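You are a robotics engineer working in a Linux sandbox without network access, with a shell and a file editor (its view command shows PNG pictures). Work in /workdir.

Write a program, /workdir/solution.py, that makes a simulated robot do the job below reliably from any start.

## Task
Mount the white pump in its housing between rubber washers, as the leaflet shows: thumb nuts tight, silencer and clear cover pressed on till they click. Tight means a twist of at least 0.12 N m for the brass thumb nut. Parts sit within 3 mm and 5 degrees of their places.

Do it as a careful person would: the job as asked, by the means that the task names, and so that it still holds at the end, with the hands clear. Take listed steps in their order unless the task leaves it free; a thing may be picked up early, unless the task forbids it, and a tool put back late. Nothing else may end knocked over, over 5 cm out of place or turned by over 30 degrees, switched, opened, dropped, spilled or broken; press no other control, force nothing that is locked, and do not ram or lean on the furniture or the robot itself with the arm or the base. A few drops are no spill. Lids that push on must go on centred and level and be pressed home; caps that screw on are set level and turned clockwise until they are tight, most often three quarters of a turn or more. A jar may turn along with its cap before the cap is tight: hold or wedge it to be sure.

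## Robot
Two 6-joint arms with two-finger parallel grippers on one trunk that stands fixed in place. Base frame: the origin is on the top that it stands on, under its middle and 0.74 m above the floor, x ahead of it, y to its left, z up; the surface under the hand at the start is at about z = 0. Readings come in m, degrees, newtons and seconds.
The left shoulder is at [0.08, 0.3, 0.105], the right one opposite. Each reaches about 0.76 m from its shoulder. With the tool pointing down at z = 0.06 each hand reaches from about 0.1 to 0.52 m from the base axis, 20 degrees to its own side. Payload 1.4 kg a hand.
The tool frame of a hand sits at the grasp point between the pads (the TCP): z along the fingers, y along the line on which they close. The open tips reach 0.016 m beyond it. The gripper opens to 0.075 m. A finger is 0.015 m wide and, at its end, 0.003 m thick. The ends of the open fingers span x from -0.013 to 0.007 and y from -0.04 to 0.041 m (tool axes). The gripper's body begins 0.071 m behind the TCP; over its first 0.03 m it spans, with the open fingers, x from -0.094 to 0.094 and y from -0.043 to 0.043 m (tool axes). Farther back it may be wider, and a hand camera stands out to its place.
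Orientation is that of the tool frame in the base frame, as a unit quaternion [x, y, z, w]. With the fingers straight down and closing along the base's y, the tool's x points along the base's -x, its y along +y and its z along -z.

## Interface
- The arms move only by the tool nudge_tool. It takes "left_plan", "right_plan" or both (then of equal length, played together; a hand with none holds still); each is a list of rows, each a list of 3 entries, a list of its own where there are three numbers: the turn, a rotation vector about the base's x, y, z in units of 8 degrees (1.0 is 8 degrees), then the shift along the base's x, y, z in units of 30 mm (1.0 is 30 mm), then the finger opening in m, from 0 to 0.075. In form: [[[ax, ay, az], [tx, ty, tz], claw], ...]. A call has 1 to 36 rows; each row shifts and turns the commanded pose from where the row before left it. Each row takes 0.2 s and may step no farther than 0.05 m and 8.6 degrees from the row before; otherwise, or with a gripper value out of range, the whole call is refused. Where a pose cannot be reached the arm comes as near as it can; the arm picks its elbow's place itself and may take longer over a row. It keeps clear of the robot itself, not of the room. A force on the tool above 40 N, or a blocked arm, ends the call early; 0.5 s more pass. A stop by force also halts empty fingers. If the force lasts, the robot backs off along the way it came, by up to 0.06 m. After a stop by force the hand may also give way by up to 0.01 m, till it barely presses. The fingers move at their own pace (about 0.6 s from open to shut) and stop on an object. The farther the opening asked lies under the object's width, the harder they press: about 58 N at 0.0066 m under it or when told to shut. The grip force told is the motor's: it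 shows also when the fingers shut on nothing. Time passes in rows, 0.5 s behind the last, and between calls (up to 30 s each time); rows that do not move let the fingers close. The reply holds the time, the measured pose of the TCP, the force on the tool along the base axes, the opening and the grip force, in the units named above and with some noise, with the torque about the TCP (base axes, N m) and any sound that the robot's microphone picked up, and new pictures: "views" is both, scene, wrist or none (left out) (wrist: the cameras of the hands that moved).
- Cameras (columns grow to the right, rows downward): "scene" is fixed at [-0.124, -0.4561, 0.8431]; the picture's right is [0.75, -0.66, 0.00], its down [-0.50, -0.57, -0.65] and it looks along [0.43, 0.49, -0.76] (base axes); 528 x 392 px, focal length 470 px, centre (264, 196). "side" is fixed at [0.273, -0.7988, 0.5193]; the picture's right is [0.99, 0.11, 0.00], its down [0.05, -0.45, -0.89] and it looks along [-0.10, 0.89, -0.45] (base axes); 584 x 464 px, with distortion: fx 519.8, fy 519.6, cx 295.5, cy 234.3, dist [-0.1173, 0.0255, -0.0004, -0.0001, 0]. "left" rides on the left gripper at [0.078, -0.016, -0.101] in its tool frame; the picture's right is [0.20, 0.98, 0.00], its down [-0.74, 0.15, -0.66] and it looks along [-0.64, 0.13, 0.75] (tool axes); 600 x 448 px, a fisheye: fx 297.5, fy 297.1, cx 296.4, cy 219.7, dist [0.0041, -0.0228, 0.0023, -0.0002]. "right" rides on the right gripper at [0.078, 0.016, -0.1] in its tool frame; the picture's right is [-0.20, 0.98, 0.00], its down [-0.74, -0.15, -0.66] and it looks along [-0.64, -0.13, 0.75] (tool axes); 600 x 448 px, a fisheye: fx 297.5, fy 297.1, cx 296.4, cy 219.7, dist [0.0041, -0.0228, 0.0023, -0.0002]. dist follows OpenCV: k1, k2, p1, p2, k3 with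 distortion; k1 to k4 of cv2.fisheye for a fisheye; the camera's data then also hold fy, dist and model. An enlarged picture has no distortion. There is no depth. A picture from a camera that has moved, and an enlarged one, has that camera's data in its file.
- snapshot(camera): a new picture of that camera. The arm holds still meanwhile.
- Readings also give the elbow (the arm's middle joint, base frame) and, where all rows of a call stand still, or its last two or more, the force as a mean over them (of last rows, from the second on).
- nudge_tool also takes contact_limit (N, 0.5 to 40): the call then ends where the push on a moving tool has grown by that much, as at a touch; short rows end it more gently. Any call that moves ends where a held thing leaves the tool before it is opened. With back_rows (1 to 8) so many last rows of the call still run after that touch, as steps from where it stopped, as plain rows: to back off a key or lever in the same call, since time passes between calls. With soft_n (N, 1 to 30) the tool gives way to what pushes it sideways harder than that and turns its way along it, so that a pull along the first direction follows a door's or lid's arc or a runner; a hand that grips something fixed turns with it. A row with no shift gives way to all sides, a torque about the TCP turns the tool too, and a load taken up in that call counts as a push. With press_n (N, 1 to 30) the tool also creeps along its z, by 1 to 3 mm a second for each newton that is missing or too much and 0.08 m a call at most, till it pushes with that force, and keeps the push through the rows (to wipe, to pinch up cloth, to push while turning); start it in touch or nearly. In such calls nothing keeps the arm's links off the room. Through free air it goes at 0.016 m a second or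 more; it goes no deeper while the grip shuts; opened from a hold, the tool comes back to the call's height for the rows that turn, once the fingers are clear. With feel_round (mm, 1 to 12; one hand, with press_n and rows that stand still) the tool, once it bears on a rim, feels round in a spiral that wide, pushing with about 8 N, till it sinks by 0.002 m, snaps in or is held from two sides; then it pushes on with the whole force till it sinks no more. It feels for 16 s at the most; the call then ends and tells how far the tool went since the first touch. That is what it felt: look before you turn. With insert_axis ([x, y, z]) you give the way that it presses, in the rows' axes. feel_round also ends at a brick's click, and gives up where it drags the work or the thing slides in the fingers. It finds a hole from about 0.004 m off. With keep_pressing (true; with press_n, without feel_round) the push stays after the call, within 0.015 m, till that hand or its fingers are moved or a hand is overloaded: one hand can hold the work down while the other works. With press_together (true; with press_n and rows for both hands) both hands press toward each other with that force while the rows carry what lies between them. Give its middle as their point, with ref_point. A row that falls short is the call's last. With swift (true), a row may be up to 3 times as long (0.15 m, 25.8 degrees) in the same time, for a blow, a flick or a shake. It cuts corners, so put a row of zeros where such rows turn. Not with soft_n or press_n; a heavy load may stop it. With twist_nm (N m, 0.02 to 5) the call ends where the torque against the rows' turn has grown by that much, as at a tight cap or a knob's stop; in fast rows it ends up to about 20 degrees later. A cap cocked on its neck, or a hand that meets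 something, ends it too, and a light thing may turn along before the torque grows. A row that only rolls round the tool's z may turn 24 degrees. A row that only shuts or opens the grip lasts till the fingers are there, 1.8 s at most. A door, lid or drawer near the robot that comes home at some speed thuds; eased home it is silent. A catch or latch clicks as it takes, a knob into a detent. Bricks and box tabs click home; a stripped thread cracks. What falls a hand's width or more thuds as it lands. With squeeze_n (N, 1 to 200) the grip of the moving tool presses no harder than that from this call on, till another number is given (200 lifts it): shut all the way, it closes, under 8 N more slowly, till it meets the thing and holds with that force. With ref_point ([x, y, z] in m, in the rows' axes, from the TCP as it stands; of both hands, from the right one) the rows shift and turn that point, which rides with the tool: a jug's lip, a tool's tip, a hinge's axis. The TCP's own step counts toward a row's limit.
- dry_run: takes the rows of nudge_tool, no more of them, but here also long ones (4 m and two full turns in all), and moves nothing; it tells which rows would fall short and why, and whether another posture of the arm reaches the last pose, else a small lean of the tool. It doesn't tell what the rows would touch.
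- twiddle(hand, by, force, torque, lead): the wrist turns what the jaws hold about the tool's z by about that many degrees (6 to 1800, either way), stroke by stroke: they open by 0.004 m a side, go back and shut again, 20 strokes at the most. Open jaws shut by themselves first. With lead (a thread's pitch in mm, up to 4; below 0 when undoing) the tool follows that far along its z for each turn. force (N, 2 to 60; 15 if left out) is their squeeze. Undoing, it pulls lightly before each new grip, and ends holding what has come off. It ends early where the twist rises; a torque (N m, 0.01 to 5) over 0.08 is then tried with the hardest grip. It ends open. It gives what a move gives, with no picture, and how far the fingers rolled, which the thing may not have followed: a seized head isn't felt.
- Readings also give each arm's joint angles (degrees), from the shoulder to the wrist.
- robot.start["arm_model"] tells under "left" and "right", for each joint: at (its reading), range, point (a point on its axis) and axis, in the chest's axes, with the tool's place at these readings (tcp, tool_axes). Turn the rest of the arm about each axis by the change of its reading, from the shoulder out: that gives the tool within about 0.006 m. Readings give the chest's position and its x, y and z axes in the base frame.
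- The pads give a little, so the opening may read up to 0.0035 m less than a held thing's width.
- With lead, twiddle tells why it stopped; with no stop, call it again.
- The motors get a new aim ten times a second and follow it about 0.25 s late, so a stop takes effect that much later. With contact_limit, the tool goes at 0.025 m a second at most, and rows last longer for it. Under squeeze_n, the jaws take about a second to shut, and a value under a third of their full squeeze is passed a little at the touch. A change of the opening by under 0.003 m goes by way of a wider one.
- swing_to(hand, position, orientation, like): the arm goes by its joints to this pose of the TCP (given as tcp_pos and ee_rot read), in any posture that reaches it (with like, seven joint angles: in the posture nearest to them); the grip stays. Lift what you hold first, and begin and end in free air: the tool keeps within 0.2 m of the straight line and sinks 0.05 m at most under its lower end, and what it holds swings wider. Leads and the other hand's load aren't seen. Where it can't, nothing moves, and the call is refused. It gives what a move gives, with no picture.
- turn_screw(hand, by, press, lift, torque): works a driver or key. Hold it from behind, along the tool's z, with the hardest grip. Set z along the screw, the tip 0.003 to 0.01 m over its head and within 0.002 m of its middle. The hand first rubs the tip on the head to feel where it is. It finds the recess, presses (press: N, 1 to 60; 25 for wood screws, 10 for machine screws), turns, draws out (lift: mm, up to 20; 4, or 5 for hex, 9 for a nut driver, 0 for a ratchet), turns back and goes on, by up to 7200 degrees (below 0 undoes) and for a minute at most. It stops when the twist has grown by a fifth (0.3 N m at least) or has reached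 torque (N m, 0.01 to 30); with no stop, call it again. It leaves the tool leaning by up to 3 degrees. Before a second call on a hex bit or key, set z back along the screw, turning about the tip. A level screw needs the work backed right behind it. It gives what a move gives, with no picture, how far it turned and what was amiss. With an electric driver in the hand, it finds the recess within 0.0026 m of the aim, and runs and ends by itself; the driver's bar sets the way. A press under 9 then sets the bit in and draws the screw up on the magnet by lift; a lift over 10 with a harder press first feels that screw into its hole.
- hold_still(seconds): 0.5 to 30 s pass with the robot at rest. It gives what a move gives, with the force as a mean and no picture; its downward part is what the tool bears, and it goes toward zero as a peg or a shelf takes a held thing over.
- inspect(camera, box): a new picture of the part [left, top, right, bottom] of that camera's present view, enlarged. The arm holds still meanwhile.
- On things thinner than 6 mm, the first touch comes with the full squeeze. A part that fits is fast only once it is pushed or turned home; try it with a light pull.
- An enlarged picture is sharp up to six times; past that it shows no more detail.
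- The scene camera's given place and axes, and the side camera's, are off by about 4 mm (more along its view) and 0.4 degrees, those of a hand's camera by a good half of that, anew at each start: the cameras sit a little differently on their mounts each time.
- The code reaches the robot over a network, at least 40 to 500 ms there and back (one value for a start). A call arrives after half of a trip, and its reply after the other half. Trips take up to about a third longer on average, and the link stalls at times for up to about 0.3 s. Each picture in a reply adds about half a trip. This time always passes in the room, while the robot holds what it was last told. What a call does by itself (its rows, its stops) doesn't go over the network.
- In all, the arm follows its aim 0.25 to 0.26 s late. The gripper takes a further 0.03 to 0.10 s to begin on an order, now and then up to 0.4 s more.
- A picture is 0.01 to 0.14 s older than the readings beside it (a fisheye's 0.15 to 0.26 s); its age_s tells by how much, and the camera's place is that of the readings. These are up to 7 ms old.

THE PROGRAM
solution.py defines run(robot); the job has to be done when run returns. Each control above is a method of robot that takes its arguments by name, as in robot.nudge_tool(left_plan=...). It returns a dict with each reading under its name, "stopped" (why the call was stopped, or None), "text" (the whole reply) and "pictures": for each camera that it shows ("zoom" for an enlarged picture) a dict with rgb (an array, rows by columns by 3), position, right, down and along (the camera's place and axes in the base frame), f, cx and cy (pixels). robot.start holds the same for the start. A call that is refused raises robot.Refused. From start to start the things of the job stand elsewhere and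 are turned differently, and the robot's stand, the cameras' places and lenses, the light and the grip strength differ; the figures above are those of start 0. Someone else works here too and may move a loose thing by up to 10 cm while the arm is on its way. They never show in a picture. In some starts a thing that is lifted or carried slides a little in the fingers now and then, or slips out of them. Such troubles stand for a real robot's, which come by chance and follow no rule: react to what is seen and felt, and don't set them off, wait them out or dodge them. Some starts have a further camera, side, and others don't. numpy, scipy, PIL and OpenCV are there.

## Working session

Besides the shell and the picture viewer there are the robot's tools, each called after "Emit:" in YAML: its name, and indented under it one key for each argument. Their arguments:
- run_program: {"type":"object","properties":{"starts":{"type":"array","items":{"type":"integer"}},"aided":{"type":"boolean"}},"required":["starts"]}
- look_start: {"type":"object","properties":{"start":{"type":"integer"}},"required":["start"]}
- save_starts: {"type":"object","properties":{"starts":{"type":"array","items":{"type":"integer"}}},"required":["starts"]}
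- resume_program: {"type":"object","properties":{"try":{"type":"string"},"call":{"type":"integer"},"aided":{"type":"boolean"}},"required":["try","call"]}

Start 0 reads:
t: 0.0
left_tcp_pos: [0.3956, 0.296, 0.1125]
left_ee_rot: [0.001, 1.0, -0.004, -0.013]
left_ft_force: [0.1, 0.0, -0.2]
left_ft_torque: [0.01, -0.02, 0.02]
left_grip_width: 0.075
left_grasp_force: 0.1
left_joint angles: [0.4, 25.6, 0.0, 76.3, 79.6, 89.6, 0.4]
left_elbow: [0.1939, 0.2991, 0.343]
right_tcp_pos: [0.3986, -0.2962, 0.1189]
right_ee_rot: [0.001, 1.0, 0.004, -0.016]
right_ft_force: [-0.4, -0.7, -0.7]
right_ft_torque: [0.02, 0.02, -0.02]
right_grip_width: 0.075
right_grasp_force: 0.0
right_joint angles: [0.4, 26.6, 0.0, 73.3, 81.8, 89.6, 0.4]
right_elbow: [0.198, -0.2991, 0.341]
chest position: [-0.0001, -0.0001, 0.105]
chest axes: [[1.0, 0.0, 0.0], [0.0, 1.0, 0.0], [0.0, 0.0, 1.0]]
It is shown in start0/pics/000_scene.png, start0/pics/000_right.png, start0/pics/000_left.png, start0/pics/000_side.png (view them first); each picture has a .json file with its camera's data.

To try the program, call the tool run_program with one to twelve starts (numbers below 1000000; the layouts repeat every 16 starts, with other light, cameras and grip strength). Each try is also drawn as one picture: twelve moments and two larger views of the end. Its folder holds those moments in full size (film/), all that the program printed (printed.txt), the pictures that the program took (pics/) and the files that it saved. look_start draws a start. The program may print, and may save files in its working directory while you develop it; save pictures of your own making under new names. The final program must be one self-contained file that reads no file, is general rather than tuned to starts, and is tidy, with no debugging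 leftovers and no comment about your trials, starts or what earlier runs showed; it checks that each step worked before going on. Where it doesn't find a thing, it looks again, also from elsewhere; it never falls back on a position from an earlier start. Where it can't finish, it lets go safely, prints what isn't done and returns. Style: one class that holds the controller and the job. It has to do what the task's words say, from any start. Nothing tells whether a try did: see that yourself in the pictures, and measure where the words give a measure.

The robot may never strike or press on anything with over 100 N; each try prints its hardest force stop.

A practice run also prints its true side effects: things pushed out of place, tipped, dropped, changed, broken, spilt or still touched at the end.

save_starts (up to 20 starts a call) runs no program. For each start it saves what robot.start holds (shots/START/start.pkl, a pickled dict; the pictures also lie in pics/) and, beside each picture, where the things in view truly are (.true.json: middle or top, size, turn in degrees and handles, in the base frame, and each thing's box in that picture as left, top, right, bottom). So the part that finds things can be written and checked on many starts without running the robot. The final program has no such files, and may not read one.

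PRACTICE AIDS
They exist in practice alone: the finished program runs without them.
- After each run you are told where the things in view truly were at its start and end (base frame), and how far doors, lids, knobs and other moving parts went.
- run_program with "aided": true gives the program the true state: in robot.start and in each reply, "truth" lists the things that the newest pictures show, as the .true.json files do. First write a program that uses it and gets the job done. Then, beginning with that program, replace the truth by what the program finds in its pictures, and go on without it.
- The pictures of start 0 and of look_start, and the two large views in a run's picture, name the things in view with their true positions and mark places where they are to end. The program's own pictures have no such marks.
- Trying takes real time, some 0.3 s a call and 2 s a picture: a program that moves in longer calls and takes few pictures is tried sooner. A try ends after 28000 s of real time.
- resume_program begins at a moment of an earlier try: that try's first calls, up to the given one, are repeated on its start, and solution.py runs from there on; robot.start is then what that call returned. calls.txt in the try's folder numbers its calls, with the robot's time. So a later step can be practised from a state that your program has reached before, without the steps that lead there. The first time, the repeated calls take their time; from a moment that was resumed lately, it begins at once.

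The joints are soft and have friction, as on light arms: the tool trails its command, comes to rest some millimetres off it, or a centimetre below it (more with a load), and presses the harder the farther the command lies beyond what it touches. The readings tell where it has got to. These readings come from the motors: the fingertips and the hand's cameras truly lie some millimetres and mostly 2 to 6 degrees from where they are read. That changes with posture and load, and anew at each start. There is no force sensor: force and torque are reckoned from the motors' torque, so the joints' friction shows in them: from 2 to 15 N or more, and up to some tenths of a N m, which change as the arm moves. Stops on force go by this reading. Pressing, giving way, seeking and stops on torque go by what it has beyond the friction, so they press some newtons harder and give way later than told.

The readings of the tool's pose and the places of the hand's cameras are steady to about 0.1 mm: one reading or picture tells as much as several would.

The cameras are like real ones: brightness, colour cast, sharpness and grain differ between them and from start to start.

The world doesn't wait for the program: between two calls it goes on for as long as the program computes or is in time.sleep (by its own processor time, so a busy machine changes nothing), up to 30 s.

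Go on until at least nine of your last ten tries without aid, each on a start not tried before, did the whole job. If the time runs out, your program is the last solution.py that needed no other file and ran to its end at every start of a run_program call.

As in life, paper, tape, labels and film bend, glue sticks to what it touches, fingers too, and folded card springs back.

```bash
cd /workdir; ls -laR . | head -60; nproc; free -g; python3 -V; pip list 2>/dev/null | head -60
```

```text
.:
total 16
drwxr-xr-x  4 agent agent 4096 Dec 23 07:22 .
drwxr-xr-x 22 root  root  4096 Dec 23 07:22 ..
drwxr-xr-x  2 agent agent 4096 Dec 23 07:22 pics
drwxr-xr-x  3 agent agent 4096 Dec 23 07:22 start0

./pics:
total 8
drwxr-xr-x 2 agent agent 4096 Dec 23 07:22 .
drwxr-xr-x 4 agent agent 4096 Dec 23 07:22 ..

./start0:
total 12
drwxr-xr-x 3 agent agent 4096 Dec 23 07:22 .
drwxr-xr-x 4 agent agent 4096 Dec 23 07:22 ..
drwxr-xr-x 2 agent agent 4096 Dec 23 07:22 pics

./start0/pics:
total 1452
drwxr-xr-x 2 agent agent   4096 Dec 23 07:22 .
drwxr-xr-x 3 agent agent   4096 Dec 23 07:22 ..
-rw-r--r-- 1 agent agent    275 Jan  1  1970 000_left.json
-rw-r--r-- 1 agent agent 318799 Jan  1  1970 000_left.png
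-rw-r--r-- 1 agent agent    276 Jan  1  1970 000_right.json
-rw-r--r-- 1 agent agent 355375 Jan  1  1970 000_right.png
-rw-r--r-- 1 agent agent    198 Jan  1  1970 000_scene.json
-rw-r--r-- 1 agent agent 354091 Jan  1  1970 000_scene.png
-rw-r--r-- 1 agent agent    274 Jan  1  1970 000_side.json
-rw-r--r-- 1 agent agent 429665 Jan  1  1970 000_side.png
2
               total        used        free      shared  buff/cache   available
Mem:               3           0           3           0           0           3
Swap:              0           0           0
Python 3.13.15
```

View /workdir/start0/pics/000_scene.png

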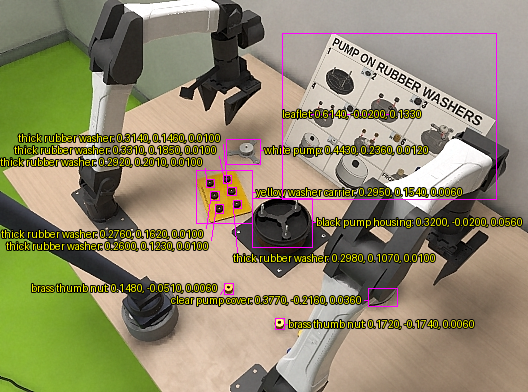

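View /workdir/start0/pics/000_side.png

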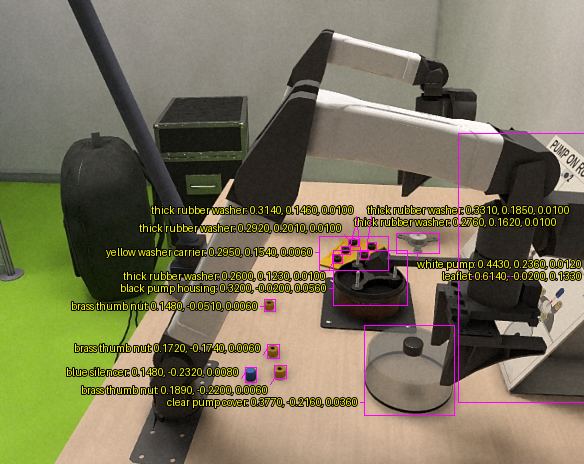

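View /workdir/start0/pics/000_left.png

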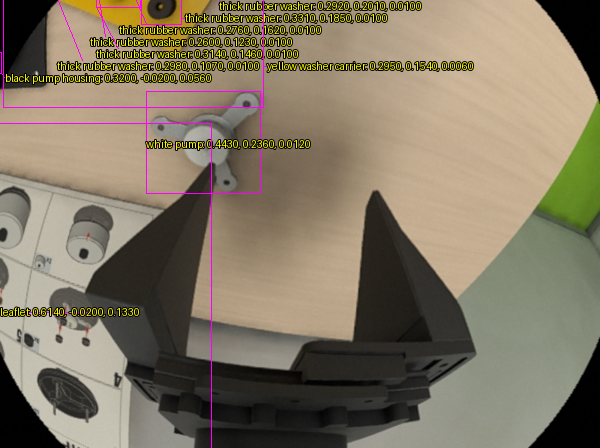

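View /workdir/start0/pics/000_right.png

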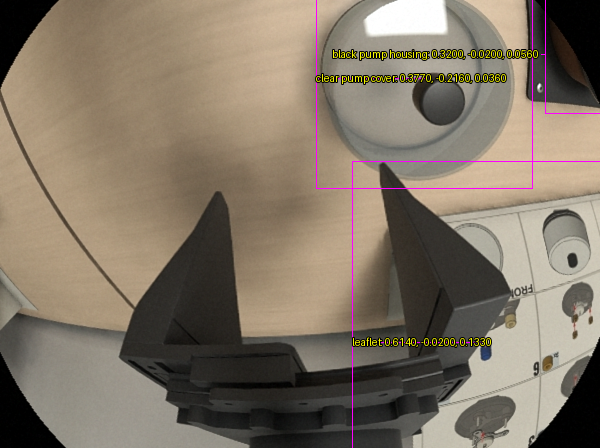

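Emit:
save_starts:
  starts: [0,1,2,3,4,5,6,7,8,9,10,11,12,13,14,15]

```text
shots/0: start.pkl, pics/000_scene.true.json, pics/000_right.true.json, pics/000_left.true.json, pics/000_side.true.json
shots/1: start.pkl, pics/000_scene.true.json, pics/000_right.true.json, pics/000_left.true.json, pics/000_side.true.json
shots/2: start.pkl, pics/000_scene.true.json, pics/000_right.true.json, pics/000_left.true.json, pics/000_side.true.json
shots/3: start.pkl, pics/000_scene.true.json, pics/000_right.true.json, pics/000_left.true.json, pics/000_side.true.json
shots/4: start.pkl, pics/000_scene.true.json, pics/000_right.true.json, pics/000_left.true.json, pics/000_side.true.json
shots/5: start.pkl, pics/000_scene.true.json, pics/000_right.true.json, pics/000_left.true.json, pics/000_side.true.json
shots/6: start.pkl, pics/000_scene.true.json, pics/000_right.true.json, pics/000_left.true.json, pics/000_side.true.json
shots/7: start.pkl, pics/000_scene.true.json, pics/000_right.true.json, pics/000_left.true.json, pics/000_side.true.json
shots/8: start.pkl, pics/000_scene.true.json, pics/000_right.true.json, pics/000_left.true.json, pics/000_side.true.json
shots/9: start.pkl, pics/000_scene.true.json, pics/000_right.true.json, pics/000_left.true.json, pics/000_side.true.json
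shots/10: start.pkl, pics/000_scene.true.json, pics/000_right.true.json, pics/000_left.true.json, pics/000_side.true.json
shots/11: start.pkl, pics/000_scene.true.json, pics/000_right.true.json, pics/000_left.true.json, pics/000_side.true.json
shots/12: start.pkl, pics/000_scene.true.json, pics/000_right.true.json, pics/000_left.true.json, pics/000_side.true.json
shots/13: start.pkl, pics/000_scene.true.json, pics/000_right.true.json, pics/000_left.true.json, pics/000_side.true.json
shots/14: start.pkl, pics/000_scene.true.json, pics/000_right.true.json, pics/000_left.true.json, pics/000_side.true.json
shots/15: start.pkl, pics/000_scene.true.json, pics/000_right.true.json, pics/000_left.true.json, pics/000_side.true.json
```

```bash
cd /workdir; cat start0/pics/*.json; python3 -c "
import numpy, scipy, cv2, PIL
print(numpy.__version__, scipy.__version__, cv2.__version__, PIL.__version__)
try:
    import matplotlib; print('mpl')
except Exception as e: print(e)
"; ls -R shots | head -40
```

```text
{"position": [0.3203, 0.2809, 0.2155], "right": [-0.2027, 0.9793, -0.0017], "down": [0.755, 0.1575, 0.6365], "along": [0.6236, 0.1277, -0.7713], "f": 297.5, "cx": 296.4, "cy": 219.7, "fy": 297.1, "dist": [0.0041, -0.0228, 0.0023, -0.0002], "model": "fisheye", "age_s": 0.164}{"position": [0.3241, -0.2814, 0.2225], "right": [0.2036, 0.979, 0.0006], "down": [0.7577, -0.1579, 0.6333], "along": [0.6201, -0.1286, -0.7739], "f": 297.5, "cx": 296.4, "cy": 219.7, "fy": 297.1, "dist": [0.0041, -0.0228, 0.0023, -0.0002], "model": "fisheye", "age_s": 0.195}{"position": [-0.124, -0.4561, 0.8431], "right": [0.7477, -0.6641, 0.0], "down": [-0.502, -0.5652, -0.6546], "along": [0.4347, 0.4894, -0.7559], "f": 469.8, "cx": 264.0, "cy": 196.0, "age_s": 0.097}{"position": [0.273, -0.7988, 0.5193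], "right": [0.994, 0.109, 0.0], "down": [0.0488, -0.445, -0.8942], "along": [-0.0974, 0.8889, -0.4477], "f": 519.8, "cx": 295.5, "cy": 234.3, "fy": 519.6, "dist": [-0.1173, 0.0255, -0.0004, -0.0001, 0], "model": "radial", "age_s": 0.104}2.3.5 1.16.1 4.12.0 12.3.0
No module named 'matplotlib'
shots:
0
1
10
11
12
13
14
15
2
3
4
5
6
7
8
9

shots/0:
pics
start.pkl

shots/0/pics:
000_left.json
000_left.png
000_left.true.json
000_right.json
000_right.png
000_right.true.json
000_scene.json
000_scene.png
000_scene.true.json
000_side.json
000_side.png
000_side.true.json

shots/1:
pics
start.pkl
```

```bash
cd /workdir; for c in scene side left right; do echo $c; cat shots/0/pics/000_$c.true.json; echo; done; python3 -c "
import pickle
s=pickle.load(open('shots/0/start.pkl','rb'))
for k,v in s.items():
    if k=='pictures':
        for c,p in v.items(): print(c,{a:(b if a!='rgb' else b.shape) for a,b in p.items()})
    else: print(k,v)
"
```

```text
scene
{"time_s": 0.0, "things": [{"name": "thick rubber washer", "centre": [0.292, 0.201, 0.01], "size": [0.019, 0.019, 0.009], "yaw": -112.0, "tilt": 0, "foot_top_z": [0.005, 0.014], "box": [206, 179, 214, 187]}, {"name": "thick rubber washer", "centre": [0.276, 0.162, 0.01], "size": [0.019, 0.019, 0.009], "yaw": -112.0, "tilt": 0, "foot_top_z": [0.005, 0.014], "box": [210, 191, 219, 200]}, {"name": "thick rubber washer", "centre": [0.26, 0.123, 0.01], "size": [0.019, 0.019, 0.009], "yaw": -112.0, "tilt": 0, "foot_top_z": [0.005, 0.014], "box": [215, 204, 223, 213]}, {"name": "thick rubber washer", "centre": [0.331, 0.185, 0.01], "size": [0.019, 0.019, 0.009], "yaw": -112.0, "tilt": 0, "foot_top_z": [0.005, 0.014], "box": [223, 175, 231, 183]}, {"name": "thick rubber washer", "centre": [0.314, 0.146, 0.01], "size": [0.019, 0.019, 0.009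], "yaw": -112.0, "tilt": 0, "foot_top_z": [0.005, 0.014], "box": [227, 187, 236, 195]}, {"name": "thick rubber washer", "centre": [0.298, 0.107, 0.01], "size": [0.019, 0.019, 0.009], "yaw": -112.0, "tilt": 0, "foot_top_z": [0.005, 0.014], "box": [233, 200, 241, 208]}, {"name": "white pump", "centre": [0.443, 0.236, 0.012], "size": [0.093, 0.084, 0.024], "yaw": -65.0, "tilt": 0, "foot_top_z": [0.0, 0.024], "box": [226, 139, 260, 164]}, {"name": "brass thumb nut", "centre": [0.148, -0.051, 0.006], "size": [0.018, 0.018, 0.012], "yaw": -119.0, "tilt": 0, "foot_top_z": [0.0, 0.012], "box": [224, 283, 233, 294]}, {"name": "brass thumb nut", "centre": [0.189, -0.22, 0.006], "size": [0.018, 0.018, 0.012], "yaw": -72.0, "tilt": 0, "foot_top_z": [0.0, 0.012]}, {"name": "brass thumb nut", "centre": [0.172, -0.174, 0.006], "size": [0.018, 0.018, 0.012], "yaw": -70.0, "tilt": 0, "foot_top_z": [0.0, 0.012], "box": [275, 318, 284, 329]}, {"name": "blue silencer", "centre": [0.148, -0.232, 0.008], "size": [0.016, 0.016, 0.016], "yaw": -144.0, "tilt": 0, "foot_top_z": [0.0, 0.016]}, {"name": "clear pump cover", "centre": [0.377, -0.216, 0.036], "size": [0.127, 0.127, 0.072], "yaw": 46.0, "tilt": 0, "foot_top_z": [0.0, 0.073], "box": [368, 288, 397, 306]}, {"name": "yellow washer carrier", "centre": [0.295, 0.154, 0.006], "size": [0.14, 0.1, 0.011], "yaw": -112.0, "tilt": 0, "foot_top_z": [0.0, 0.011], "box": [196, 170, 252, 223]}, {"name": "black pump housing", "centre": [0.32, -0.02, 0.056], "size": [0.128, 0.128, 0.064], "yaw": -90.0, "tilt": 0, "foot_top_z": [0.024, 0.089], "box": [252, 198, 312, 247]}, {"name": "leaflet", "centre": [0.614, -0.02, 0.133], "size": [0.42, 0.193, 0.265], "yaw": -90.0, "tilt": 0, "foot_top_z": [0.0, 0.265], "box": [282, 33, 496, 199]}]}
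side
{"time_s": 0.0, "things": [{"name": "thick rubber washer", "centre": [0.292, 0.201, 0.01], "size": [0.019, 0.019, 0.009], "yaw": -112.0, "tilt": 0, "foot_top_z": [0.005, 0.014], "box": [348, 239, 358, 246]}, {"name": "thick rubber washer", "centre": [0.276, 0.162, 0.01], "size": [0.019, 0.019, 0.009], "yaw": -112.0, "tilt": 0, "foot_top_z": [0.005, 0.014], "box": [341, 246, 350, 254]}, {"name": "thick rubber washer", "centre": [0.26, 0.123, 0.01], "size": [0.019, 0.019, 0.009], "yaw": -112.0, "tilt": 0, "foot_top_z": [0.005, 0.014], "box": [332, 254, 342, 263]}, {"name": "thick rubber washer", "centre": [0.331, 0.185, 0.01], "size": [0.019, 0.019, 0.009], "yaw": -112.0, "tilt": 0, "foot_top_z": [0.005, 0.014], "box": [367, 242, 376, 250]}, {"name": "thick rubber washer", "centre": [0.314, 0.146, 0.01], "size": [0.019, 0.019, 0.009], "yaw": -112.0, "tilt": 0, "foot_top_z": [0.005, 0.014], "box": [360, 251, 368, 259]}, {"name": "thick rubber washer", "centre": [0.298, 0.107, 0.01], "size": [0.019, 0.019, 0.009], "yaw": -112.0, "tilt": 0, "foot_top_z": [0.005, 0.014]}, {"name": "white pump", "centre": [0.443, 0.236, 0.012], "size": [0.093, 0.084, 0.024], "yaw": -65.0, "tilt": 0, "foot_top_z": [0.0, 0.024], "box": [396, 233, 439, 253]}, {"name": "brass thumb nut", "centre": [0.148, -0.051, 0.006], "size": [0.018, 0.018, 0.012], "yaw": -119.0, "tilt": 0, "foot_top_z": [0.0, 0.012], "box": [264, 299, 275, 311]}, {"name": "brass thumb nut", "centre": [0.189, -0.22, 0.006], "size": [0.018, 0.018, 0.012], "yaw": -72.0, "tilt": 0, "foot_top_z": [0.0, 0.012], "box": [274, 365, 286, 378]}, {"name": "brass thumb nut", "centre": [0.172, -0.174, 0.006], "size": [0.018, 0.018, 0.012], "yaw": -70.0, "tilt": 0, "foot_top_z": [0.0, 0.012], "box": [267, 344, 279, 358]}, {"name": "blue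 silencer", "centre": [0.148, -0.232, 0.008], "size": [0.016, 0.016, 0.016], "yaw": -144.0, "tilt": 0, "foot_top_z": [0.0, 0.016], "box": [245, 367, 256, 382]}, {"name": "clear pump cover", "centre": [0.377, -0.216, 0.036], "size": [0.127, 0.127, 0.072], "yaw": 46.0, "tilt": 0, "foot_top_z": [0.0, 0.073], "box": [364, 325, 454, 415]}, {"name": "yellow washer carrier", "centre": [0.295, 0.154, 0.006], "size": [0.14, 0.1, 0.011], "yaw": -112.0, "tilt": 0, "foot_top_z": [0.0, 0.011], "box": [319, 236, 388, 270]}, {"name": "black pump housing", "centre": [0.32, -0.02, 0.056], "size": [0.128, 0.128, 0.064], "yaw": -90.0, "tilt": 0, "foot_top_z": [0.024, 0.089], "box": [333, 250, 407, 305]}, {"name": "leaflet", "centre": [0.614, -0.02, 0.133], "size": [0.42, 0.193, 0.265], "yaw": -90.0, "tilt": 0, "foot_top_z": [0.0, 0.265], "box": [458, 133, 598, 402]}]}
left
{"time_s": 0.0, "things": [{"name": "thick rubber washer", "centre": [0.292, 0.201, 0.01], "size": [0.019, 0.019, 0.009], "yaw": -112.0, "tilt": 0, "foot_top_z": [0.005, 0.014], "box": [171, -62, 215, -27]}, {"name": "thick rubber washer", "centre": [0.276, 0.162, 0.01], "size": [0.019, 0.019, 0.009], "yaw": -112.0, "tilt": 0, "foot_top_z": [0.005, 0.014], "box": [119, -82, 173, -41]}, {"name": "thick rubber washer", "centre": [0.26, 0.123, 0.01], "size": [0.019, 0.019, 0.009], "yaw": -112.0, "tilt": 0, "foot_top_z": [0.005, 0.014], "box": [90, -73, 121, -53]}, {"name": "thick rubber washer", "centre": [0.331, 0.185, 0.01], "size": [0.019, 0.019, 0.009], "yaw": -112.0, "tilt": 0, "foot_top_z": [0.005, 0.014], "box": [141, -11, 181, 24]}, {"name": "thick rubber washer", "centre": [0.314, 0.146, 0.01], "size": [0.019, 0.019, 0.009], "yaw": -112.0, "tilt": 0, "foot_top_z": [0.005, 0.014], "box": [96, -33, 140, 7]}, {"name":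 "thick rubber washer", "centre": [0.298, 0.107, 0.01], "size": [0.019, 0.019, 0.009], "yaw": -112.0, "tilt": 0, "foot_top_z": [0.005, 0.014], "box": [57, -49, 107, -2]}, {"name": "white pump", "centre": [0.443, 0.236, 0.012], "size": [0.093, 0.084, 0.024], "yaw": -65.0, "tilt": 0, "foot_top_z": [0.0, 0.024], "box": [146, 91, 260, 193]}, {"name": "brass thumb nut", "centre": [0.148, -0.051, 0.006], "size": [0.018, 0.018, 0.012], "yaw": -119.0, "tilt": 0, "foot_top_z": [0.0, 0.012]}, {"name": "brass thumb nut", "centre": [0.189, -0.22, 0.006], "size": [0.018, 0.018, 0.012], "yaw": -72.0, "tilt": 0, "foot_top_z": [0.0, 0.012]}, {"name": "brass thumb nut", "centre": [0.172, -0.174, 0.006], "size": [0.018, 0.018, 0.012], "yaw": -70.0, "tilt": 0, "foot_top_z": [0.0, 0.012]}, {"name": "blue silencer", "centre": [0.148, -0.232, 0.008], "size": [0.016, 0.016, 0.016], "yaw": -144.0, "tilt": 0, "foot_top_z": [0.0, 0.016]}, {"name": "clear pump cover", "centre": [0.377, -0.216, 0.036], "size": [0.127, 0.127, 0.072], "yaw": 46.0, "tilt": 0, "foot_top_z": [0.0, 0.073]}, {"name": "yellow washer carrier", "centre": [0.295, 0.154, 0.006], "size": [0.14, 0.1, 0.011], "yaw": -112.0, "tilt": 0, "foot_top_z": [0.0, 0.011], "box": [3, -107, 263, 107]}, {"name": "black pump housing", "centre": [0.32, -0.02, 0.056], "size": [0.128, 0.128, 0.064], "yaw": -90.0, "tilt": 0, "foot_top_z": [0.024, 0.089], "box": [-8, 52, 1, 73]}, {"name": "leaflet", "centre": [0.614, -0.02, 0.133], "size": [0.42, 0.193, 0.265], "yaw": -90.0, "tilt": 0, "foot_top_z": [0.0, 0.265], "box": [-28, 123, 211, 507]}]}
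right
{"time_s": 0.0, "things": [{"name": "thick rubber washer", "centre": [0.292, 0.201, 0.01], "size": [0.019, 0.019, 0.009], "yaw": -112.0, "tilt": 0, "foot_top_z": [0.005, 0.014]}, {"name": "thick rubber washer", "centre": [0.276, 0.162, 0.01], "size": [0.019, 0.019, 0.009], "yaw": -112.0, "tilt": 0, "foot_top_z": [0.005, 0.014]}, {"name": "thick rubber washer", "centre": [0.26, 0.123, 0.01], "size": [0.019, 0.019, 0.009], "yaw": -112.0, "tilt": 0, "foot_top_z": [0.005, 0.014]}, {"name": "thick rubber washer", "centre": [0.331, 0.185, 0.01], "size": [0.019, 0.019, 0.009], "yaw": -112.0, "tilt": 0, "foot_top_z": [0.005, 0.014]}, {"name": "thick rubber washer", "centre": [0.314, 0.146, 0.01], "size": [0.019, 0.019, 0.009], "yaw": -112.0, "tilt": 0, "foot_top_z": [0.005, 0.014]}, {"name": "thick rubber washer", "centre": [0.298, 0.107, 0.01], "size": [0.019, 0.019, 0.009], "yaw": -112.0, "tilt": 0, "foot_top_z": [0.005, 0.014]}, {"name": "white pump", "centre": [0.443, 0.236, 0.012], "size": [0.093, 0.084, 0.024], "yaw": -65.0, "tilt": 0, "foot_top_z": [0.0, 0.024]}, {"name": "brass thumb nut", "centre": [0.148, -0.051, 0.006], "size": [0.018, 0.018, 0.012], "yaw": -119.0, "tilt": 0, "foot_top_z": [0.0, 0.012]}, {"name": "brass thumb nut", "centre": [0.189, -0.22, 0.006], "size": [0.018, 0.018, 0.012], "yaw": -72.0, "tilt": 0, "foot_top_z": [0.0, 0.012]}, {"name": "brass thumb nut", "centre": [0.172, -0.174, 0.006], "size": [0.018, 0.018, 0.012], "yaw": -70.0, "tilt": 0, "foot_top_z": [0.0, 0.012]}, {"name": "blue silencer", "centre": [0.148, -0.232, 0.008], "size": [0.016, 0.016, 0.016], "yaw": -144.0, "tilt": 0, "foot_top_z": [0.0, 0.016]}, {"name": "clear pump cover", "centre": [0.377, -0.216, 0.036], "size": [0.127, 0.127, 0.072], "yaw": 46.0, "tilt": 0, "foot_top_z":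 [0.0, 0.073], "box": [316, -27, 532, 188]}, {"name": "yellow washer carrier", "centre": [0.295, 0.154, 0.006], "size": [0.14, 0.1, 0.011], "yaw": -112.0, "tilt": 0, "foot_top_z": [0.0, 0.011]}, {"name": "black pump housing", "centre": [0.32, -0.02, 0.056], "size": [0.128, 0.128, 0.064], "yaw": -90.0, "tilt": 0, "foot_top_z": [0.024, 0.089], "box": [545, -10, 612, 113]}, {"name": "leaflet", "centre": [0.614, -0.02, 0.133], "size": [0.42, 0.193, 0.265], "yaw": -90.0, "tilt": 0, "foot_top_z": [0.0, 0.265], "box": [352, 161, 623, 527]}]}
stopped None
text t: 0.0
left_tcp_pos: [0.3956, 0.296, 0.1125]
left_ee_rot: [0.001, 1.0, -0.004, -0.013]
left_ft_force: [0.1, 0.0, -0.2]
left_ft_torque: [0.01, -0.02, 0.02]
left_grip_width: 0.075
left_grasp_force: 0.1
left_joint angles: [0.4, 25.6, 0.0, 76.3, 79.6, 89.6, 0.4]
left_elbow: [0.1939, 0.2991, 0.343]
right_tcp_pos: [0.3986, -0.2962, 0.1189]
right_ee_rot: [0.001, 1.0, 0.004, -0.016]
right_ft_force: [-0.4, -0.7, -0.7]
right_ft_torque: [0.02, 0.02, -0.02]
right_grip_width: 0.075
right_grasp_force: 0.0
right_joint angles: [0.4, 26.6, 0.0, 73.3, 81.8, 89.6, 0.4]
right_elbow: [0.198, -0.2991, 0.341]
chest position: [-0.0001, -0.0001, 0.105]
chest axes: [[1.0, 0.0, 0.0], [0.0, 1.0, 0.0], [0.0, 0.0, 1.0]]
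t 0.0
left_tcp_pos [0.3956, 0.296, 0.1125]
left_ee_rot [0.001, 1.0, -0.004, -0.013]
left_ft_force [0.1, 0.0, -0.2]
left_ft_torque [0.01, -0.02, 0.02]
left_grip_width 0.075
left_grasp_force 0.1
left_joint angles [0.4, 25.6, 0.0, 76.3, 79.6, 89.6, 0.4]
left_elbow [0.1939, 0.2991, 0.343]
right_tcp_pos [0.3986, -0.2962, 0.1189]
right_ee_rot [0.001, 1.0, 0.004, -0.016]
right_ft_force [-0.4, -0.7, -0.7]
right_ft_torque [0.02, 0.02, -0.02]
right_grip_width 0.075
right_grasp_force 0.0
right_joint angles [0.4, 26.6, 0.0, 73.3, 81.8, 89.6, 0.4]
right_elbow [0.198, -0.2991, 0.341]
chest position [-0.0001, -0.0001, 0.105]
chest axes [[1.0, 0.0, 0.0], [0.0, 1.0, 0.0], [0.0, 0.0, 1.0]]
scene {'position': array([-0.124 , -0.4561,  0.8431]), 'right': array([ 0.7477, -0.6641,  0.    ]), 'down': array([-0.502 , -0.5652, -0.6546]), 'along': array([ 0.4347,  0.4894, -0.7559]), 'f': 469.8, 'cx': 264.0, 'cy': 196.0, 'age_s': 0.097, 'rgb': (392, 528, 3)}
right {'position': array([ 0.3241, -0.2814,  0.2225]), 'right': array([2.036e-01, 9.790e-01, 6.000e-04]), 'down': array([ 0.7577, -0.1579,  0.6333]), 'along': array([ 0.6201, -0.1286, -0.7739]), 'f': 297.5, 'cx': 296.4, 'cy': 219.7, 'fy': 297.1, 'dist': array([ 0.0041, -0.0228,  0.0023, -0.0002]), 'model': 'fisheye', 'age_s': 0.195, 'rgb': (448, 600, 3)}
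left {'position': array([0.3203, 0.2809, 0.2155]), 'right': array([-0.2027,  0.9793, -0.0017]), 'down': array([0.755 , 0.1575, 0.6365]), 'along': array([ 0.6236,  0.1277, -0.7713]), 'f': 297.5, 'cx': 296.4, 'cy': 219.7, 'fy': 297.1, 'dist': array([ 0.0041, -0.0228,  0.0023, -0.0002]), 'model': 'fisheye', 'age_s': 0.164, 'rgb': (448, 600, 3)}
side {'position': array([ 0.273 , -0.7988,  0.5193]), 'right': array([0.994, 0.109, 0.   ]), 'down': array([ 0.0488, -0.445 , -0.8942]), 'along': array([-0.0974,  0.8889, -0.4477]), 'f': 519.8, 'cx': 295.5, 'cy': 234.3, 'fy': 519.6, 'dist': array([-1.173e-01,  2.550e-02, -4.000e-04, -1.000e-04,  0.000e+00]), 'model': 'radial', 'age_s': 0.104, 'rgb': (464, 584, 3)}
arm_model {'left': {'at': [0.41, 25.59, 0.0, 76.29, 79.65, 89.56, 0.36], 'range': [[-148.0, 173.0], [-88.0, 118.0], [0.0, 0.0], [2.0, 175.0], [-88.0, 88.0], [2.0, 178.0], [-118.0, 118.0]], 'point': [[0.06, 0.3, -0.0409], [0.08, 0.2998, 0.0], [0.08, 0.2998, 0.0], [0.194, 0.299, 0.2381], [0.4461, 0.2972, 0.2464], [0.4836, 0.297, 0.1714], [0.4432, 0.297, 0.1372]], 'axis': [[0.0, 0.0, -1.0], [0.0071, 1.0, 0.0], [0.0, 0.0, 0.0], [0.0071, 1.0, 0.0], [0.0071, 1.0, 0.0], [0.9996, -0.0071, -0.0267], [0.0267, 0.0075, 0.9996]], 'slides': [False, False, False, False, False, False, False], 'tcp': [0.3957, 0.2961, 0.0074], 'tool_axes': [[-0.9996, 0.0009, 0.0267], [0.0007, 1.0, -0.0075], [-0.0267, -0.0075, -0.9996]]}, 'right': {'at': [0.37, 26.64, 0.0, 73.34, 81.81, 89.61, 0.44], 'range': [[-148.0, 173.0], [-88.0, 118.0], [0.0, 0.0], [2.0, 175.0], [-88.0, 88.0], [2.0, 178.0], [-118.0, 118.0]], 'point': [[0.06, -0.3, -0.0409], [0.08, -0.2998, 0.0], [0.08, -0.2998, 0.0], [0.1984, -0.2991, 0.236], [0.4501, -0.2975, 0.2527], [0.4872, -0.2972, 0.1775], [0.4466, -0.2973, 0.1434]], 'axis': [[0.0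, 0.0, 1.0], [-0.0065, 1.0, 0.0], [0.0, 0.0, 0.0], [-0.0065, 1.0, 0.0], [-0.0065, 1.0, 0.0], [-0.9995, -0.0065, 0.0312], [-0.0312, 0.0067, -0.9995]], 'slides': [False, False, False, False, False, False, False], 'tcp': [0.3986, -0.2963, 0.0139], 'tool_axes': [[-0.9995, 0.0012, 0.0312], [0.0015, 1.0, 0.0066], [-0.0312, 0.0067, -0.9995]]}}
```

```bash
cd /workdir; mkdir -p tmp; python3 -c "
import pickle, numpy as np, cv2, json
ims=[]
for i in range(16):
    s=pickle.load(open(f'shots/{i}/start.pkl','rb'))
    print(i, list(s['pictures']), s['left_tcp_pos'], s['right_tcp_pos'], s['pictures']['scene']['position'], s['pictures']['scene']['f'], s['pictures']['scene']['rgb'].shape, s['chest position'])
    ims.append(s['pictures']['scene']['rgb'])
    t=json.load(open(f'shots/{i}/pics/000_scene.true.json'))
    for th in t['things']:
        if 'rubber' in th['name']: continue
        print('   ',th['name'],th['centre'],th['size'],th['yaw'])
H=max(i.shape[0] for i in ims); W=max(i.shape[1] for i in ims)
for k in range(2):
    m=np.zeros((H*3,W*3,3),np.uint8)
    for j,im in enumerate(ims[k*8:k*8+8]):
        m[(j//3)*H:(j//3)*H+im.shape[0],(j%3)*W:(j%3)*W+im.shape[1]]=im
    cv2.imwrite(f'tmp/scenes{k}.png',m[:,:,::-1])
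"
```

```text
0 ['scene', 'right', 'left', 'side'] [0.3956, 0.296, 0.1125] [0.3986, -0.2962, 0.1189] [-0.124  -0.4561  0.8431] 469.8 (392, 528, 3) [-0.0001, -0.0001, 0.105]
    white pump [0.443, 0.236, 0.012] [0.093, 0.084, 0.024] -65.0
    brass thumb nut [0.148, -0.051, 0.006] [0.018, 0.018, 0.012] -119.0
    brass thumb nut [0.189, -0.22, 0.006] [0.018, 0.018, 0.012] -72.0
    brass thumb nut [0.172, -0.174, 0.006] [0.018, 0.018, 0.012] -70.0
    blue silencer [0.148, -0.232, 0.008] [0.016, 0.016, 0.016] -144.0
    clear pump cover [0.377, -0.216, 0.036] [0.127, 0.127, 0.072] 46.0
    yellow washer carrier [0.295, 0.154, 0.006] [0.14, 0.1, 0.011] -112.0
    black pump housing [0.32, -0.02, 0.056] [0.128, 0.128, 0.064] -90.0
    leaflet [0.614, -0.02, 0.133] [0.42, 0.193, 0.265] -90.0
1 ['scene', 'right', 'left', 'side'] [0.3975, 0.2961, 0.1184] [0.3947, -0.2962, 0.125] [-0.1112 -0.431   0.8357] 472.5 (392, 528, 3) [0.0, -0.0001, 0.105]
    white pump [0.389, 0.264, 0.012] [0.093, 0.084, 0.024] -53.0
    brass thumb nut [0.17, -0.119, 0.006] [0.018, 0.018, 0.012] -58.0
    brass thumb nut [0.327, -0.136, 0.006] [0.018, 0.018, 0.012] -69.0
    brass thumb nut [0.242, -0.185, 0.006] [0.018, 0.018, 0.012] -53.0
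    blue silencer [0.124, -0.181, 0.008] [0.016, 0.016, 0.016] 158.0
    clear pump cover [0.355, -0.24, 0.036] [0.127, 0.127, 0.072] 96.0
    yellow washer carrier [0.222, 0.21, 0.006] [0.14, 0.1, 0.011] -58.0
    black pump housing [0.32, -0.02, 0.056] [0.128, 0.128, 0.064] -90.0
    leaflet [0.617, -0.037, 0.133] [0.42, 0.193, 0.265] -90.0
2 ['scene', 'right', 'left', 'side'] [0.3986, 0.296, 0.1104] [0.3983, -0.2963, 0.1173] [-0.0435  0.0439  1.0264] 536.6 (392, 528, 3) [0.0001, 0.0, 0.1048]
    white pump [0.442, 0.198, 0.012] [0.093, 0.084, 0.024] -84.0
    brass thumb nut [0.371, -0.15, 0.006] [0.018, 0.018, 0.012] -106.0
    brass thumb nut [0.197, -0.107, 0.006] [0.018, 0.018, 0.012] -55.0
    brass thumb nut [0.223, -0.203, 0.006] [0.018, 0.018, 0.012] 146.0
    blue silencer [0.183, -0.252, 0.008] [0.016, 0.016, 0.016] -96.0
    clear pump cover [0.414, -0.275, 0.036] [0.127, 0.127, 0.072] -112.0
    yellow washer carrier [0.307, 0.152, 0.006] [0.14, 0.1, 0.011] -82.0
    black pump housing [0.32, -0.02, 0.056] [0.128, 0.128, 0.064] -90.0
    leaflet [0.614, -0.02, 0.133] [0.42, 0.193, 0.265] -90.0
3 ['scene', 'right', 'left', 'side'] [0.3925, 0.2962, 0.1149] [0.3969, -0.2962, 0.1204] [ 0.3571 -0.614   0.7797] 438.7 (392, 528, 3) [0.0001, -0.0002, 0.1051]
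    white pump [0.414, 0.151, 0.012] [0.093, 0.084, 0.024] 159.0
    brass thumb nut [0.276, -0.169, 0.006] [0.018, 0.018, 0.012] -106.0
    brass thumb nut [0.119, -0.171, 0.006] [0.018, 0.018, 0.012] -55.0
    brass thumb nut [0.195, -0.22, 0.006] [0.018, 0.018, 0.012] -107.0
    blue silencer [0.144, -0.337, 0.008] [0.016, 0.016, 0.016] -113.0
    clear pump cover [0.435, -0.214, 0.036] [0.127, 0.127, 0.072] -89.0
    yellow washer carrier [0.233, 0.203, 0.006] [0.14, 0.1, 0.011] -110.0
    black pump housing [0.32, -0.02, 0.056] [0.128, 0.128, 0.064] -90.0
    leaflet [0.619, -0.041, 0.133] [0.42, 0.193, 0.265] -90.0
4 ['scene', 'right', 'left', 'side'] [0.3925, 0.2967, 0.1145] [0.3988, -0.2967, 0.1189] [-0.1774  0.4221  0.799 ] 538.5 (392, 528, 3) [-0.0, 0.0, 0.105]
    white pump [0.39, 0.133, 0.012] [0.093, 0.084, 0.024] 165.0
    brass thumb nut [0.328, -0.122, 0.006] [0.018, 0.018, 0.012] -112.0
    brass thumb nut [0.214, -0.226, 0.006] [0.018, 0.018, 0.012] 102.0
    brass thumb nut [0.179, -0.174, 0.006] [0.018, 0.018, 0.012] -96.0
    blue silencer [0.356, -0.357, 0.008] [0.016, 0.016, 0.016] 111.0
    clear pump cover [0.363, -0.228, 0.036] [0.127, 0.127, 0.072] -103.0
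    yellow washer carrier [0.262, 0.141, 0.006] [0.14, 0.1, 0.011] -93.0
    black pump housing [0.32, -0.02, 0.056] [0.128, 0.128, 0.064] -90.0
    leaflet [0.606, -0.014, 0.133] [0.42, 0.193, 0.265] -88.0
5 ['scene', 'right', 'left', 'side'] [0.3979, 0.2969, 0.1121] [0.3982, -0.2966, 0.1189] [-0.0742  0.4016  0.8592] 472.6 (392, 528, 3) [0.0001, -0.0001, 0.1051]
    white pump [0.401, 0.085, 0.012] [0.093, 0.084, 0.024] -62.0
    brass thumb nut [0.195, -0.195, 0.006] [0.018, 0.018, 0.012] 103.0
    brass thumb nut [0.21, -0.279, 0.006] [0.018, 0.018, 0.012] -69.0
    brass thumb nut [0.263, -0.198, 0.006] [0.018, 0.018, 0.012] -124.0
    blue silencer [0.232, -0.41, 0.008] [0.016, 0.016, 0.016] -114.0
    clear pump cover [0.382, -0.293, 0.036] [0.127, 0.127, 0.072] -84.0
    black pump housing [0.32, -0.07, 0.056] [0.128, 0.128, 0.064] -90.0
    yellow washer carrier [0.189, 0.134, 0.006] [0.14, 0.1, 0.011] -86.0
    leaflet [0.618, -0.066, 0.133] [0.42, 0.193, 0.265] -91.0
6 ['scene', 'right', 'left', 'side'] [0.3986, 0.2962, 0.1124] [0.3987, -0.2961, 0.1193] [-0.0967  0.4097  0.8869] 492.6 (392, 528, 3) [0.0, -0.0001, 0.1051]
    white pump [0.336, 0.149, 0.012] [0.093, 0.084, 0.024] -38.0
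    brass thumb nut [0.135, -0.125, 0.006] [0.018, 0.018, 0.012] -122.0
    brass thumb nut [0.203, -0.263, 0.006] [0.018, 0.018, 0.012] -100.0
    brass thumb nut [0.269, -0.203, 0.006] [0.018, 0.018, 0.012] -62.0
    blue silencer [0.251, -0.267, 0.008] [0.016, 0.016, 0.016] 65.0
    clear pump cover [0.386, -0.267, 0.036] [0.127, 0.127, 0.072] -82.0
    black pump housing [0.32, -0.07, 0.056] [0.128, 0.128, 0.064] -90.0
    yellow washer carrier [0.19, 0.135, 0.006] [0.14, 0.1, 0.011] -76.0
    leaflet [0.614, -0.07, 0.133] [0.42, 0.193, 0.265] -90.0
7 ['scene', 'right', 'left', 'side'] [0.3983, 0.2961, 0.1128] [0.3991, -0.2966, 0.1189] [-0.0577  0.4716  0.8215] 529.1 (392, 528, 3) [-0.0001, 0.0001, 0.105]
    white pump [0.35, 0.157, 0.012] [0.093, 0.084, 0.024] -154.0
    brass thumb nut [0.164, -0.159, 0.006] [0.018, 0.018, 0.012] -71.0
    brass thumb nut [0.172, -0.088, 0.006] [0.018, 0.018, 0.012] -93.0
    brass thumb nut [0.205, -0.226, 0.006] [0.018, 0.018, 0.012] -72.0
    blue silencer [0.328, -0.332, 0.008] [0.016, 0.016, 0.016] -59.0
    clear pump cover [0.356, -0.205, 0.036] [0.127, 0.127, 0.072] -94.0
    black pump housing [0.32, -0.02, 0.056] [0.128, 0.128, 0.064] -90.0
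    leaflet [0.596, -0.056, 0.133] [0.42, 0.193, 0.265] -86.0
    yellow washer carrier [0.175, 0.1, 0.006] [0.14, 0.1, 0.011] -95.0
8 ['scene', 'right', 'left', 'side'] [0.3984, 0.2959, 0.1124] [0.3983, -0.2963, 0.119] [-0.0397  0.3892  0.917 ] 538.5 (392, 528, 3) [0.0002, 0.0, 0.1049]
    white pump [0.383, 0.031, 0.012] [0.093, 0.084, 0.024] -89.0
    brass thumb nut [0.321, -0.31, 0.006] [0.018, 0.018, 0.012] -97.0
    brass thumb nut [0.158, -0.266, 0.006] [0.018, 0.018, 0.012] -114.0
    brass thumb nut [0.19, -0.38, 0.006] [0.018, 0.018, 0.012] -128.0
    blue silencer [0.384, -0.428, 0.008] [0.016, 0.016, 0.016] -102.0
    clear pump cover [0.42, -0.296, 0.036] [0.127, 0.127, 0.072] -97.0
    black pump housing [0.32, -0.12, 0.056] [0.128, 0.128, 0.064] -90.0
    leaflet [0.614, -0.12, 0.133] [0.42, 0.193, 0.265] -90.0
    yellow washer carrier [0.2, 0.086, 0.006] [0.14, 0.1, 0.011] -89.0
9 ['scene', 'right', 'left', 'side'] [0.3967, 0.2962, 0.1088] [0.3993, -0.2967, 0.1161] [0.0133 0.4776 0.8816] 538.5 (392, 528, 3) [-0.0, 0.0, 0.105]
    white pump [0.421, 0.196, 0.012] [0.093, 0.084, 0.024] -51.0
    brass thumb nut [0.188, -0.05, 0.006] [0.018, 0.018, 0.012] -37.0
    brass thumb nut [0.262, -0.147, 0.006] [0.018, 0.018, 0.012] -62.0
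    brass thumb nut [0.191, -0.218, 0.006] [0.018, 0.018, 0.012] 159.0
    blue silencer [0.388, -0.372, 0.008] [0.016, 0.016, 0.016] -57.0
    clear pump cover [0.377, -0.25, 0.036] [0.127, 0.127, 0.072] -108.0
    yellow washer carrier [0.184, 0.149, 0.006] [0.14, 0.1, 0.011] -55.0
    black pump housing [0.32, -0.02, 0.056] [0.128, 0.128, 0.064] -90.0
    leaflet [0.614, -0.02, 0.133] [0.42, 0.193, 0.265] -90.0
10 ['scene', 'right', 'left', 'side'] [0.3968, 0.2961, 0.1073] [0.3991, -0.2959, 0.1161] [-0.1723 -0.5546  0.7659] 513.2 (392, 528, 3) [0.0, 0.0, 0.1049]
    white pump [0.41, 0.164, 0.012] [0.093, 0.084, 0.024] -46.0
    brass thumb nut [0.167, -0.03, 0.006] [0.018, 0.018, 0.012] -55.0
    brass thumb nut [0.269, -0.128, 0.006] [0.018, 0.018, 0.012] -109.0
    brass thumb nut [0.147, -0.155, 0.006] [0.018, 0.018, 0.012] -126.0
    blue silencer [0.224, -0.296, 0.008] [0.016, 0.016, 0.016] -89.0
    clear pump cover [0.384, -0.202, 0.036] [0.127, 0.127, 0.072] -84.0
    yellow washer carrier [0.213, 0.155, 0.006] [0.14, 0.1, 0.011] -90.0
    leaflet [0.608, -0.101, 0.133] [0.42, 0.193, 0.265] -86.0
    black pump housing [0.32, -0.02, 0.056] [0.128, 0.128, 0.064] -90.0
11 ['scene', 'right', 'left', 'side'] [0.3976, 0.2965, 0.1123] [0.3982, -0.296, 0.1193] [-0.2638 -0.4327  0.7884] 538.5 (392, 528, 3) [0.0, 0.0002, 0.1051]
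    white pump [0.369, 0.322, 0.012] [0.093, 0.084, 0.024] -60.0
    brass thumb nut [0.173, -0.095, 0.006] [0.018, 0.018, 0.012] -120.0
    brass thumb nut [0.192, -0.151, 0.006] [0.018, 0.018, 0.012] -77.0
    brass thumb nut [0.309, -0.215, 0.006] [0.018, 0.018, 0.012] 138.0
    blue silencer [0.265, -0.174, 0.008] [0.016, 0.016, 0.016] -119.0
    clear pump cover [0.433, -0.225, 0.036] [0.127, 0.127, 0.072] -92.0
    yellow washer carrier [0.198, 0.192, 0.006] [0.14, 0.1, 0.011] -94.0
    black pump housing [0.32, 0.03, 0.056] [0.128, 0.128, 0.064] -90.0
    leaflet [0.614, 0.03, 0.133] [0.42, 0.193, 0.265] -90.0
12 ['scene', 'right', 'left', 'side'] [0.3985, 0.2964, 0.1125] [0.3985, -0.2969, 0.119] [-0.0511  0.4051  0.888 ] 538.5 (392, 528, 3) [-0.0001, -0.0001, 0.1049]
    white pump [0.413, 0.024, 0.012] [0.093, 0.084, 0.024] -65.0
    brass thumb nut [0.287, -0.229, 0.006] [0.018, 0.018, 0.012] -69.0
    brass thumb nut [0.2, -0.215, 0.006] [0.018, 0.018, 0.012] -120.0
    brass thumb nut [0.266, -0.289, 0.006] [0.018, 0.018, 0.012] -128.0
    blue silencer [0.127, -0.377, 0.008] [0.016, 0.016, 0.016] -126.0
    clear pump cover [0.41, -0.298, 0.036] [0.127, 0.127, 0.072] -149.0
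    black pump housing [0.32, -0.12, 0.056] [0.128, 0.128, 0.064] -90.0
    yellow washer carrier [0.255, 0.055, 0.006] [0.14, 0.1, 0.011] -114.0
    leaflet [0.615, -0.051, 0.133] [0.42, 0.193, 0.265] -90.0
13 ['scene', 'right', 'left', 'side'] [0.3991, 0.2962, 0.1244] [0.3973, -0.2965, 0.1255] [0.0042 0.5051 0.8747] 538.5 (392, 528, 3) [-0.0, -0.0, 0.1049]
    white pump [0.395, -0.018, 0.012] [0.093, 0.084, 0.024] -48.0
    brass thumb nut [0.203, -0.329, 0.006] [0.018, 0.018, 0.012] -113.0
    brass thumb nut [0.195, -0.447, 0.006] [0.018, 0.018, 0.012] -128.0
    brass thumb nut [0.201, -0.515, 0.006] [0.018, 0.018, 0.012] 75.0
    blue silencer [0.114, -0.421, 0.008] [0.016, 0.016, 0.016] 51.0
    clear pump cover [0.372, -0.5, 0.036] [0.127, 0.127, 0.072] 84.0
    black pump housing [0.32, -0.22, 0.056] [0.128, 0.128, 0.064] -90.0
    leaflet [0.618, -0.279, 0.133] [0.42, 0.193, 0.265] -89.0
    yellow washer carrier [0.169, -0.061, 0.006] [0.14, 0.1, 0.011] -104.0
14 ['scene', 'right', 'left', 'side'] [0.3984, 0.2966, 0.1123] [0.3985, -0.2967, 0.1186] [-0.2479  0.4624  0.6793] 520.0 (392, 528, 3) [0.0001, -0.0, 0.105]
    white pump [0.538, 0.185, 0.012] [0.093, 0.084, 0.024] -70.0
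    brass thumb nut [0.193, -0.104, 0.006] [0.018, 0.018, 0.012] 175.0
    brass thumb nut [0.165, -0.153, 0.006] [0.018, 0.018, 0.012] -115.0
    brass thumb nut [0.244, -0.193, 0.006] [0.018, 0.018, 0.012] -64.0
    blue silencer [0.146, -0.262, 0.008] [0.016, 0.016, 0.016] 10.0
    clear pump cover [0.382, -0.257, 0.036] [0.127, 0.127, 0.072] -82.0
    yellow washer carrier [0.233, 0.156, 0.006] [0.14, 0.1, 0.011] -62.0
    leaflet [0.6, -0.099, 0.133] [0.42, 0.193, 0.265] -90.0
    black pump housing [0.32, -0.02, 0.056] [0.128, 0.128, 0.064] -90.0
15 ['scene', 'right', 'left', 'side'] [0.3968, 0.2965, 0.1196] [0.3963, -0.2973, 0.126] [-0.0116  0.4024  0.8781] 528.5 (392, 528, 3) [0.0, -0.0001, 0.1051]
    white pump [0.345, 0.054, 0.012] [0.093, 0.084, 0.024] -69.0
    brass thumb nut [0.165, -0.103, 0.006] [0.018, 0.018, 0.012] 139.0
    brass thumb nut [0.25, -0.254, 0.006] [0.018, 0.018, 0.012] -119.0
    brass thumb nut [0.244, -0.327, 0.006] [0.018, 0.018, 0.012] -99.0
    blue silencer [0.251, -0.436, 0.008] [0.016, 0.016, 0.016] -56.0
    clear pump cover [0.386, -0.31, 0.036] [0.127, 0.127, 0.072] 109.0
    black pump housing [0.32, -0.12, 0.056] [0.128, 0.128, 0.064] -90.0
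    leaflet [0.614, -0.12, 0.133] [0.42, 0.193, 0.265] -90.0
    yellow washer carrier [0.215, 0.104, 0.006] [0.14, 0.1, 0.011] -84.0
```

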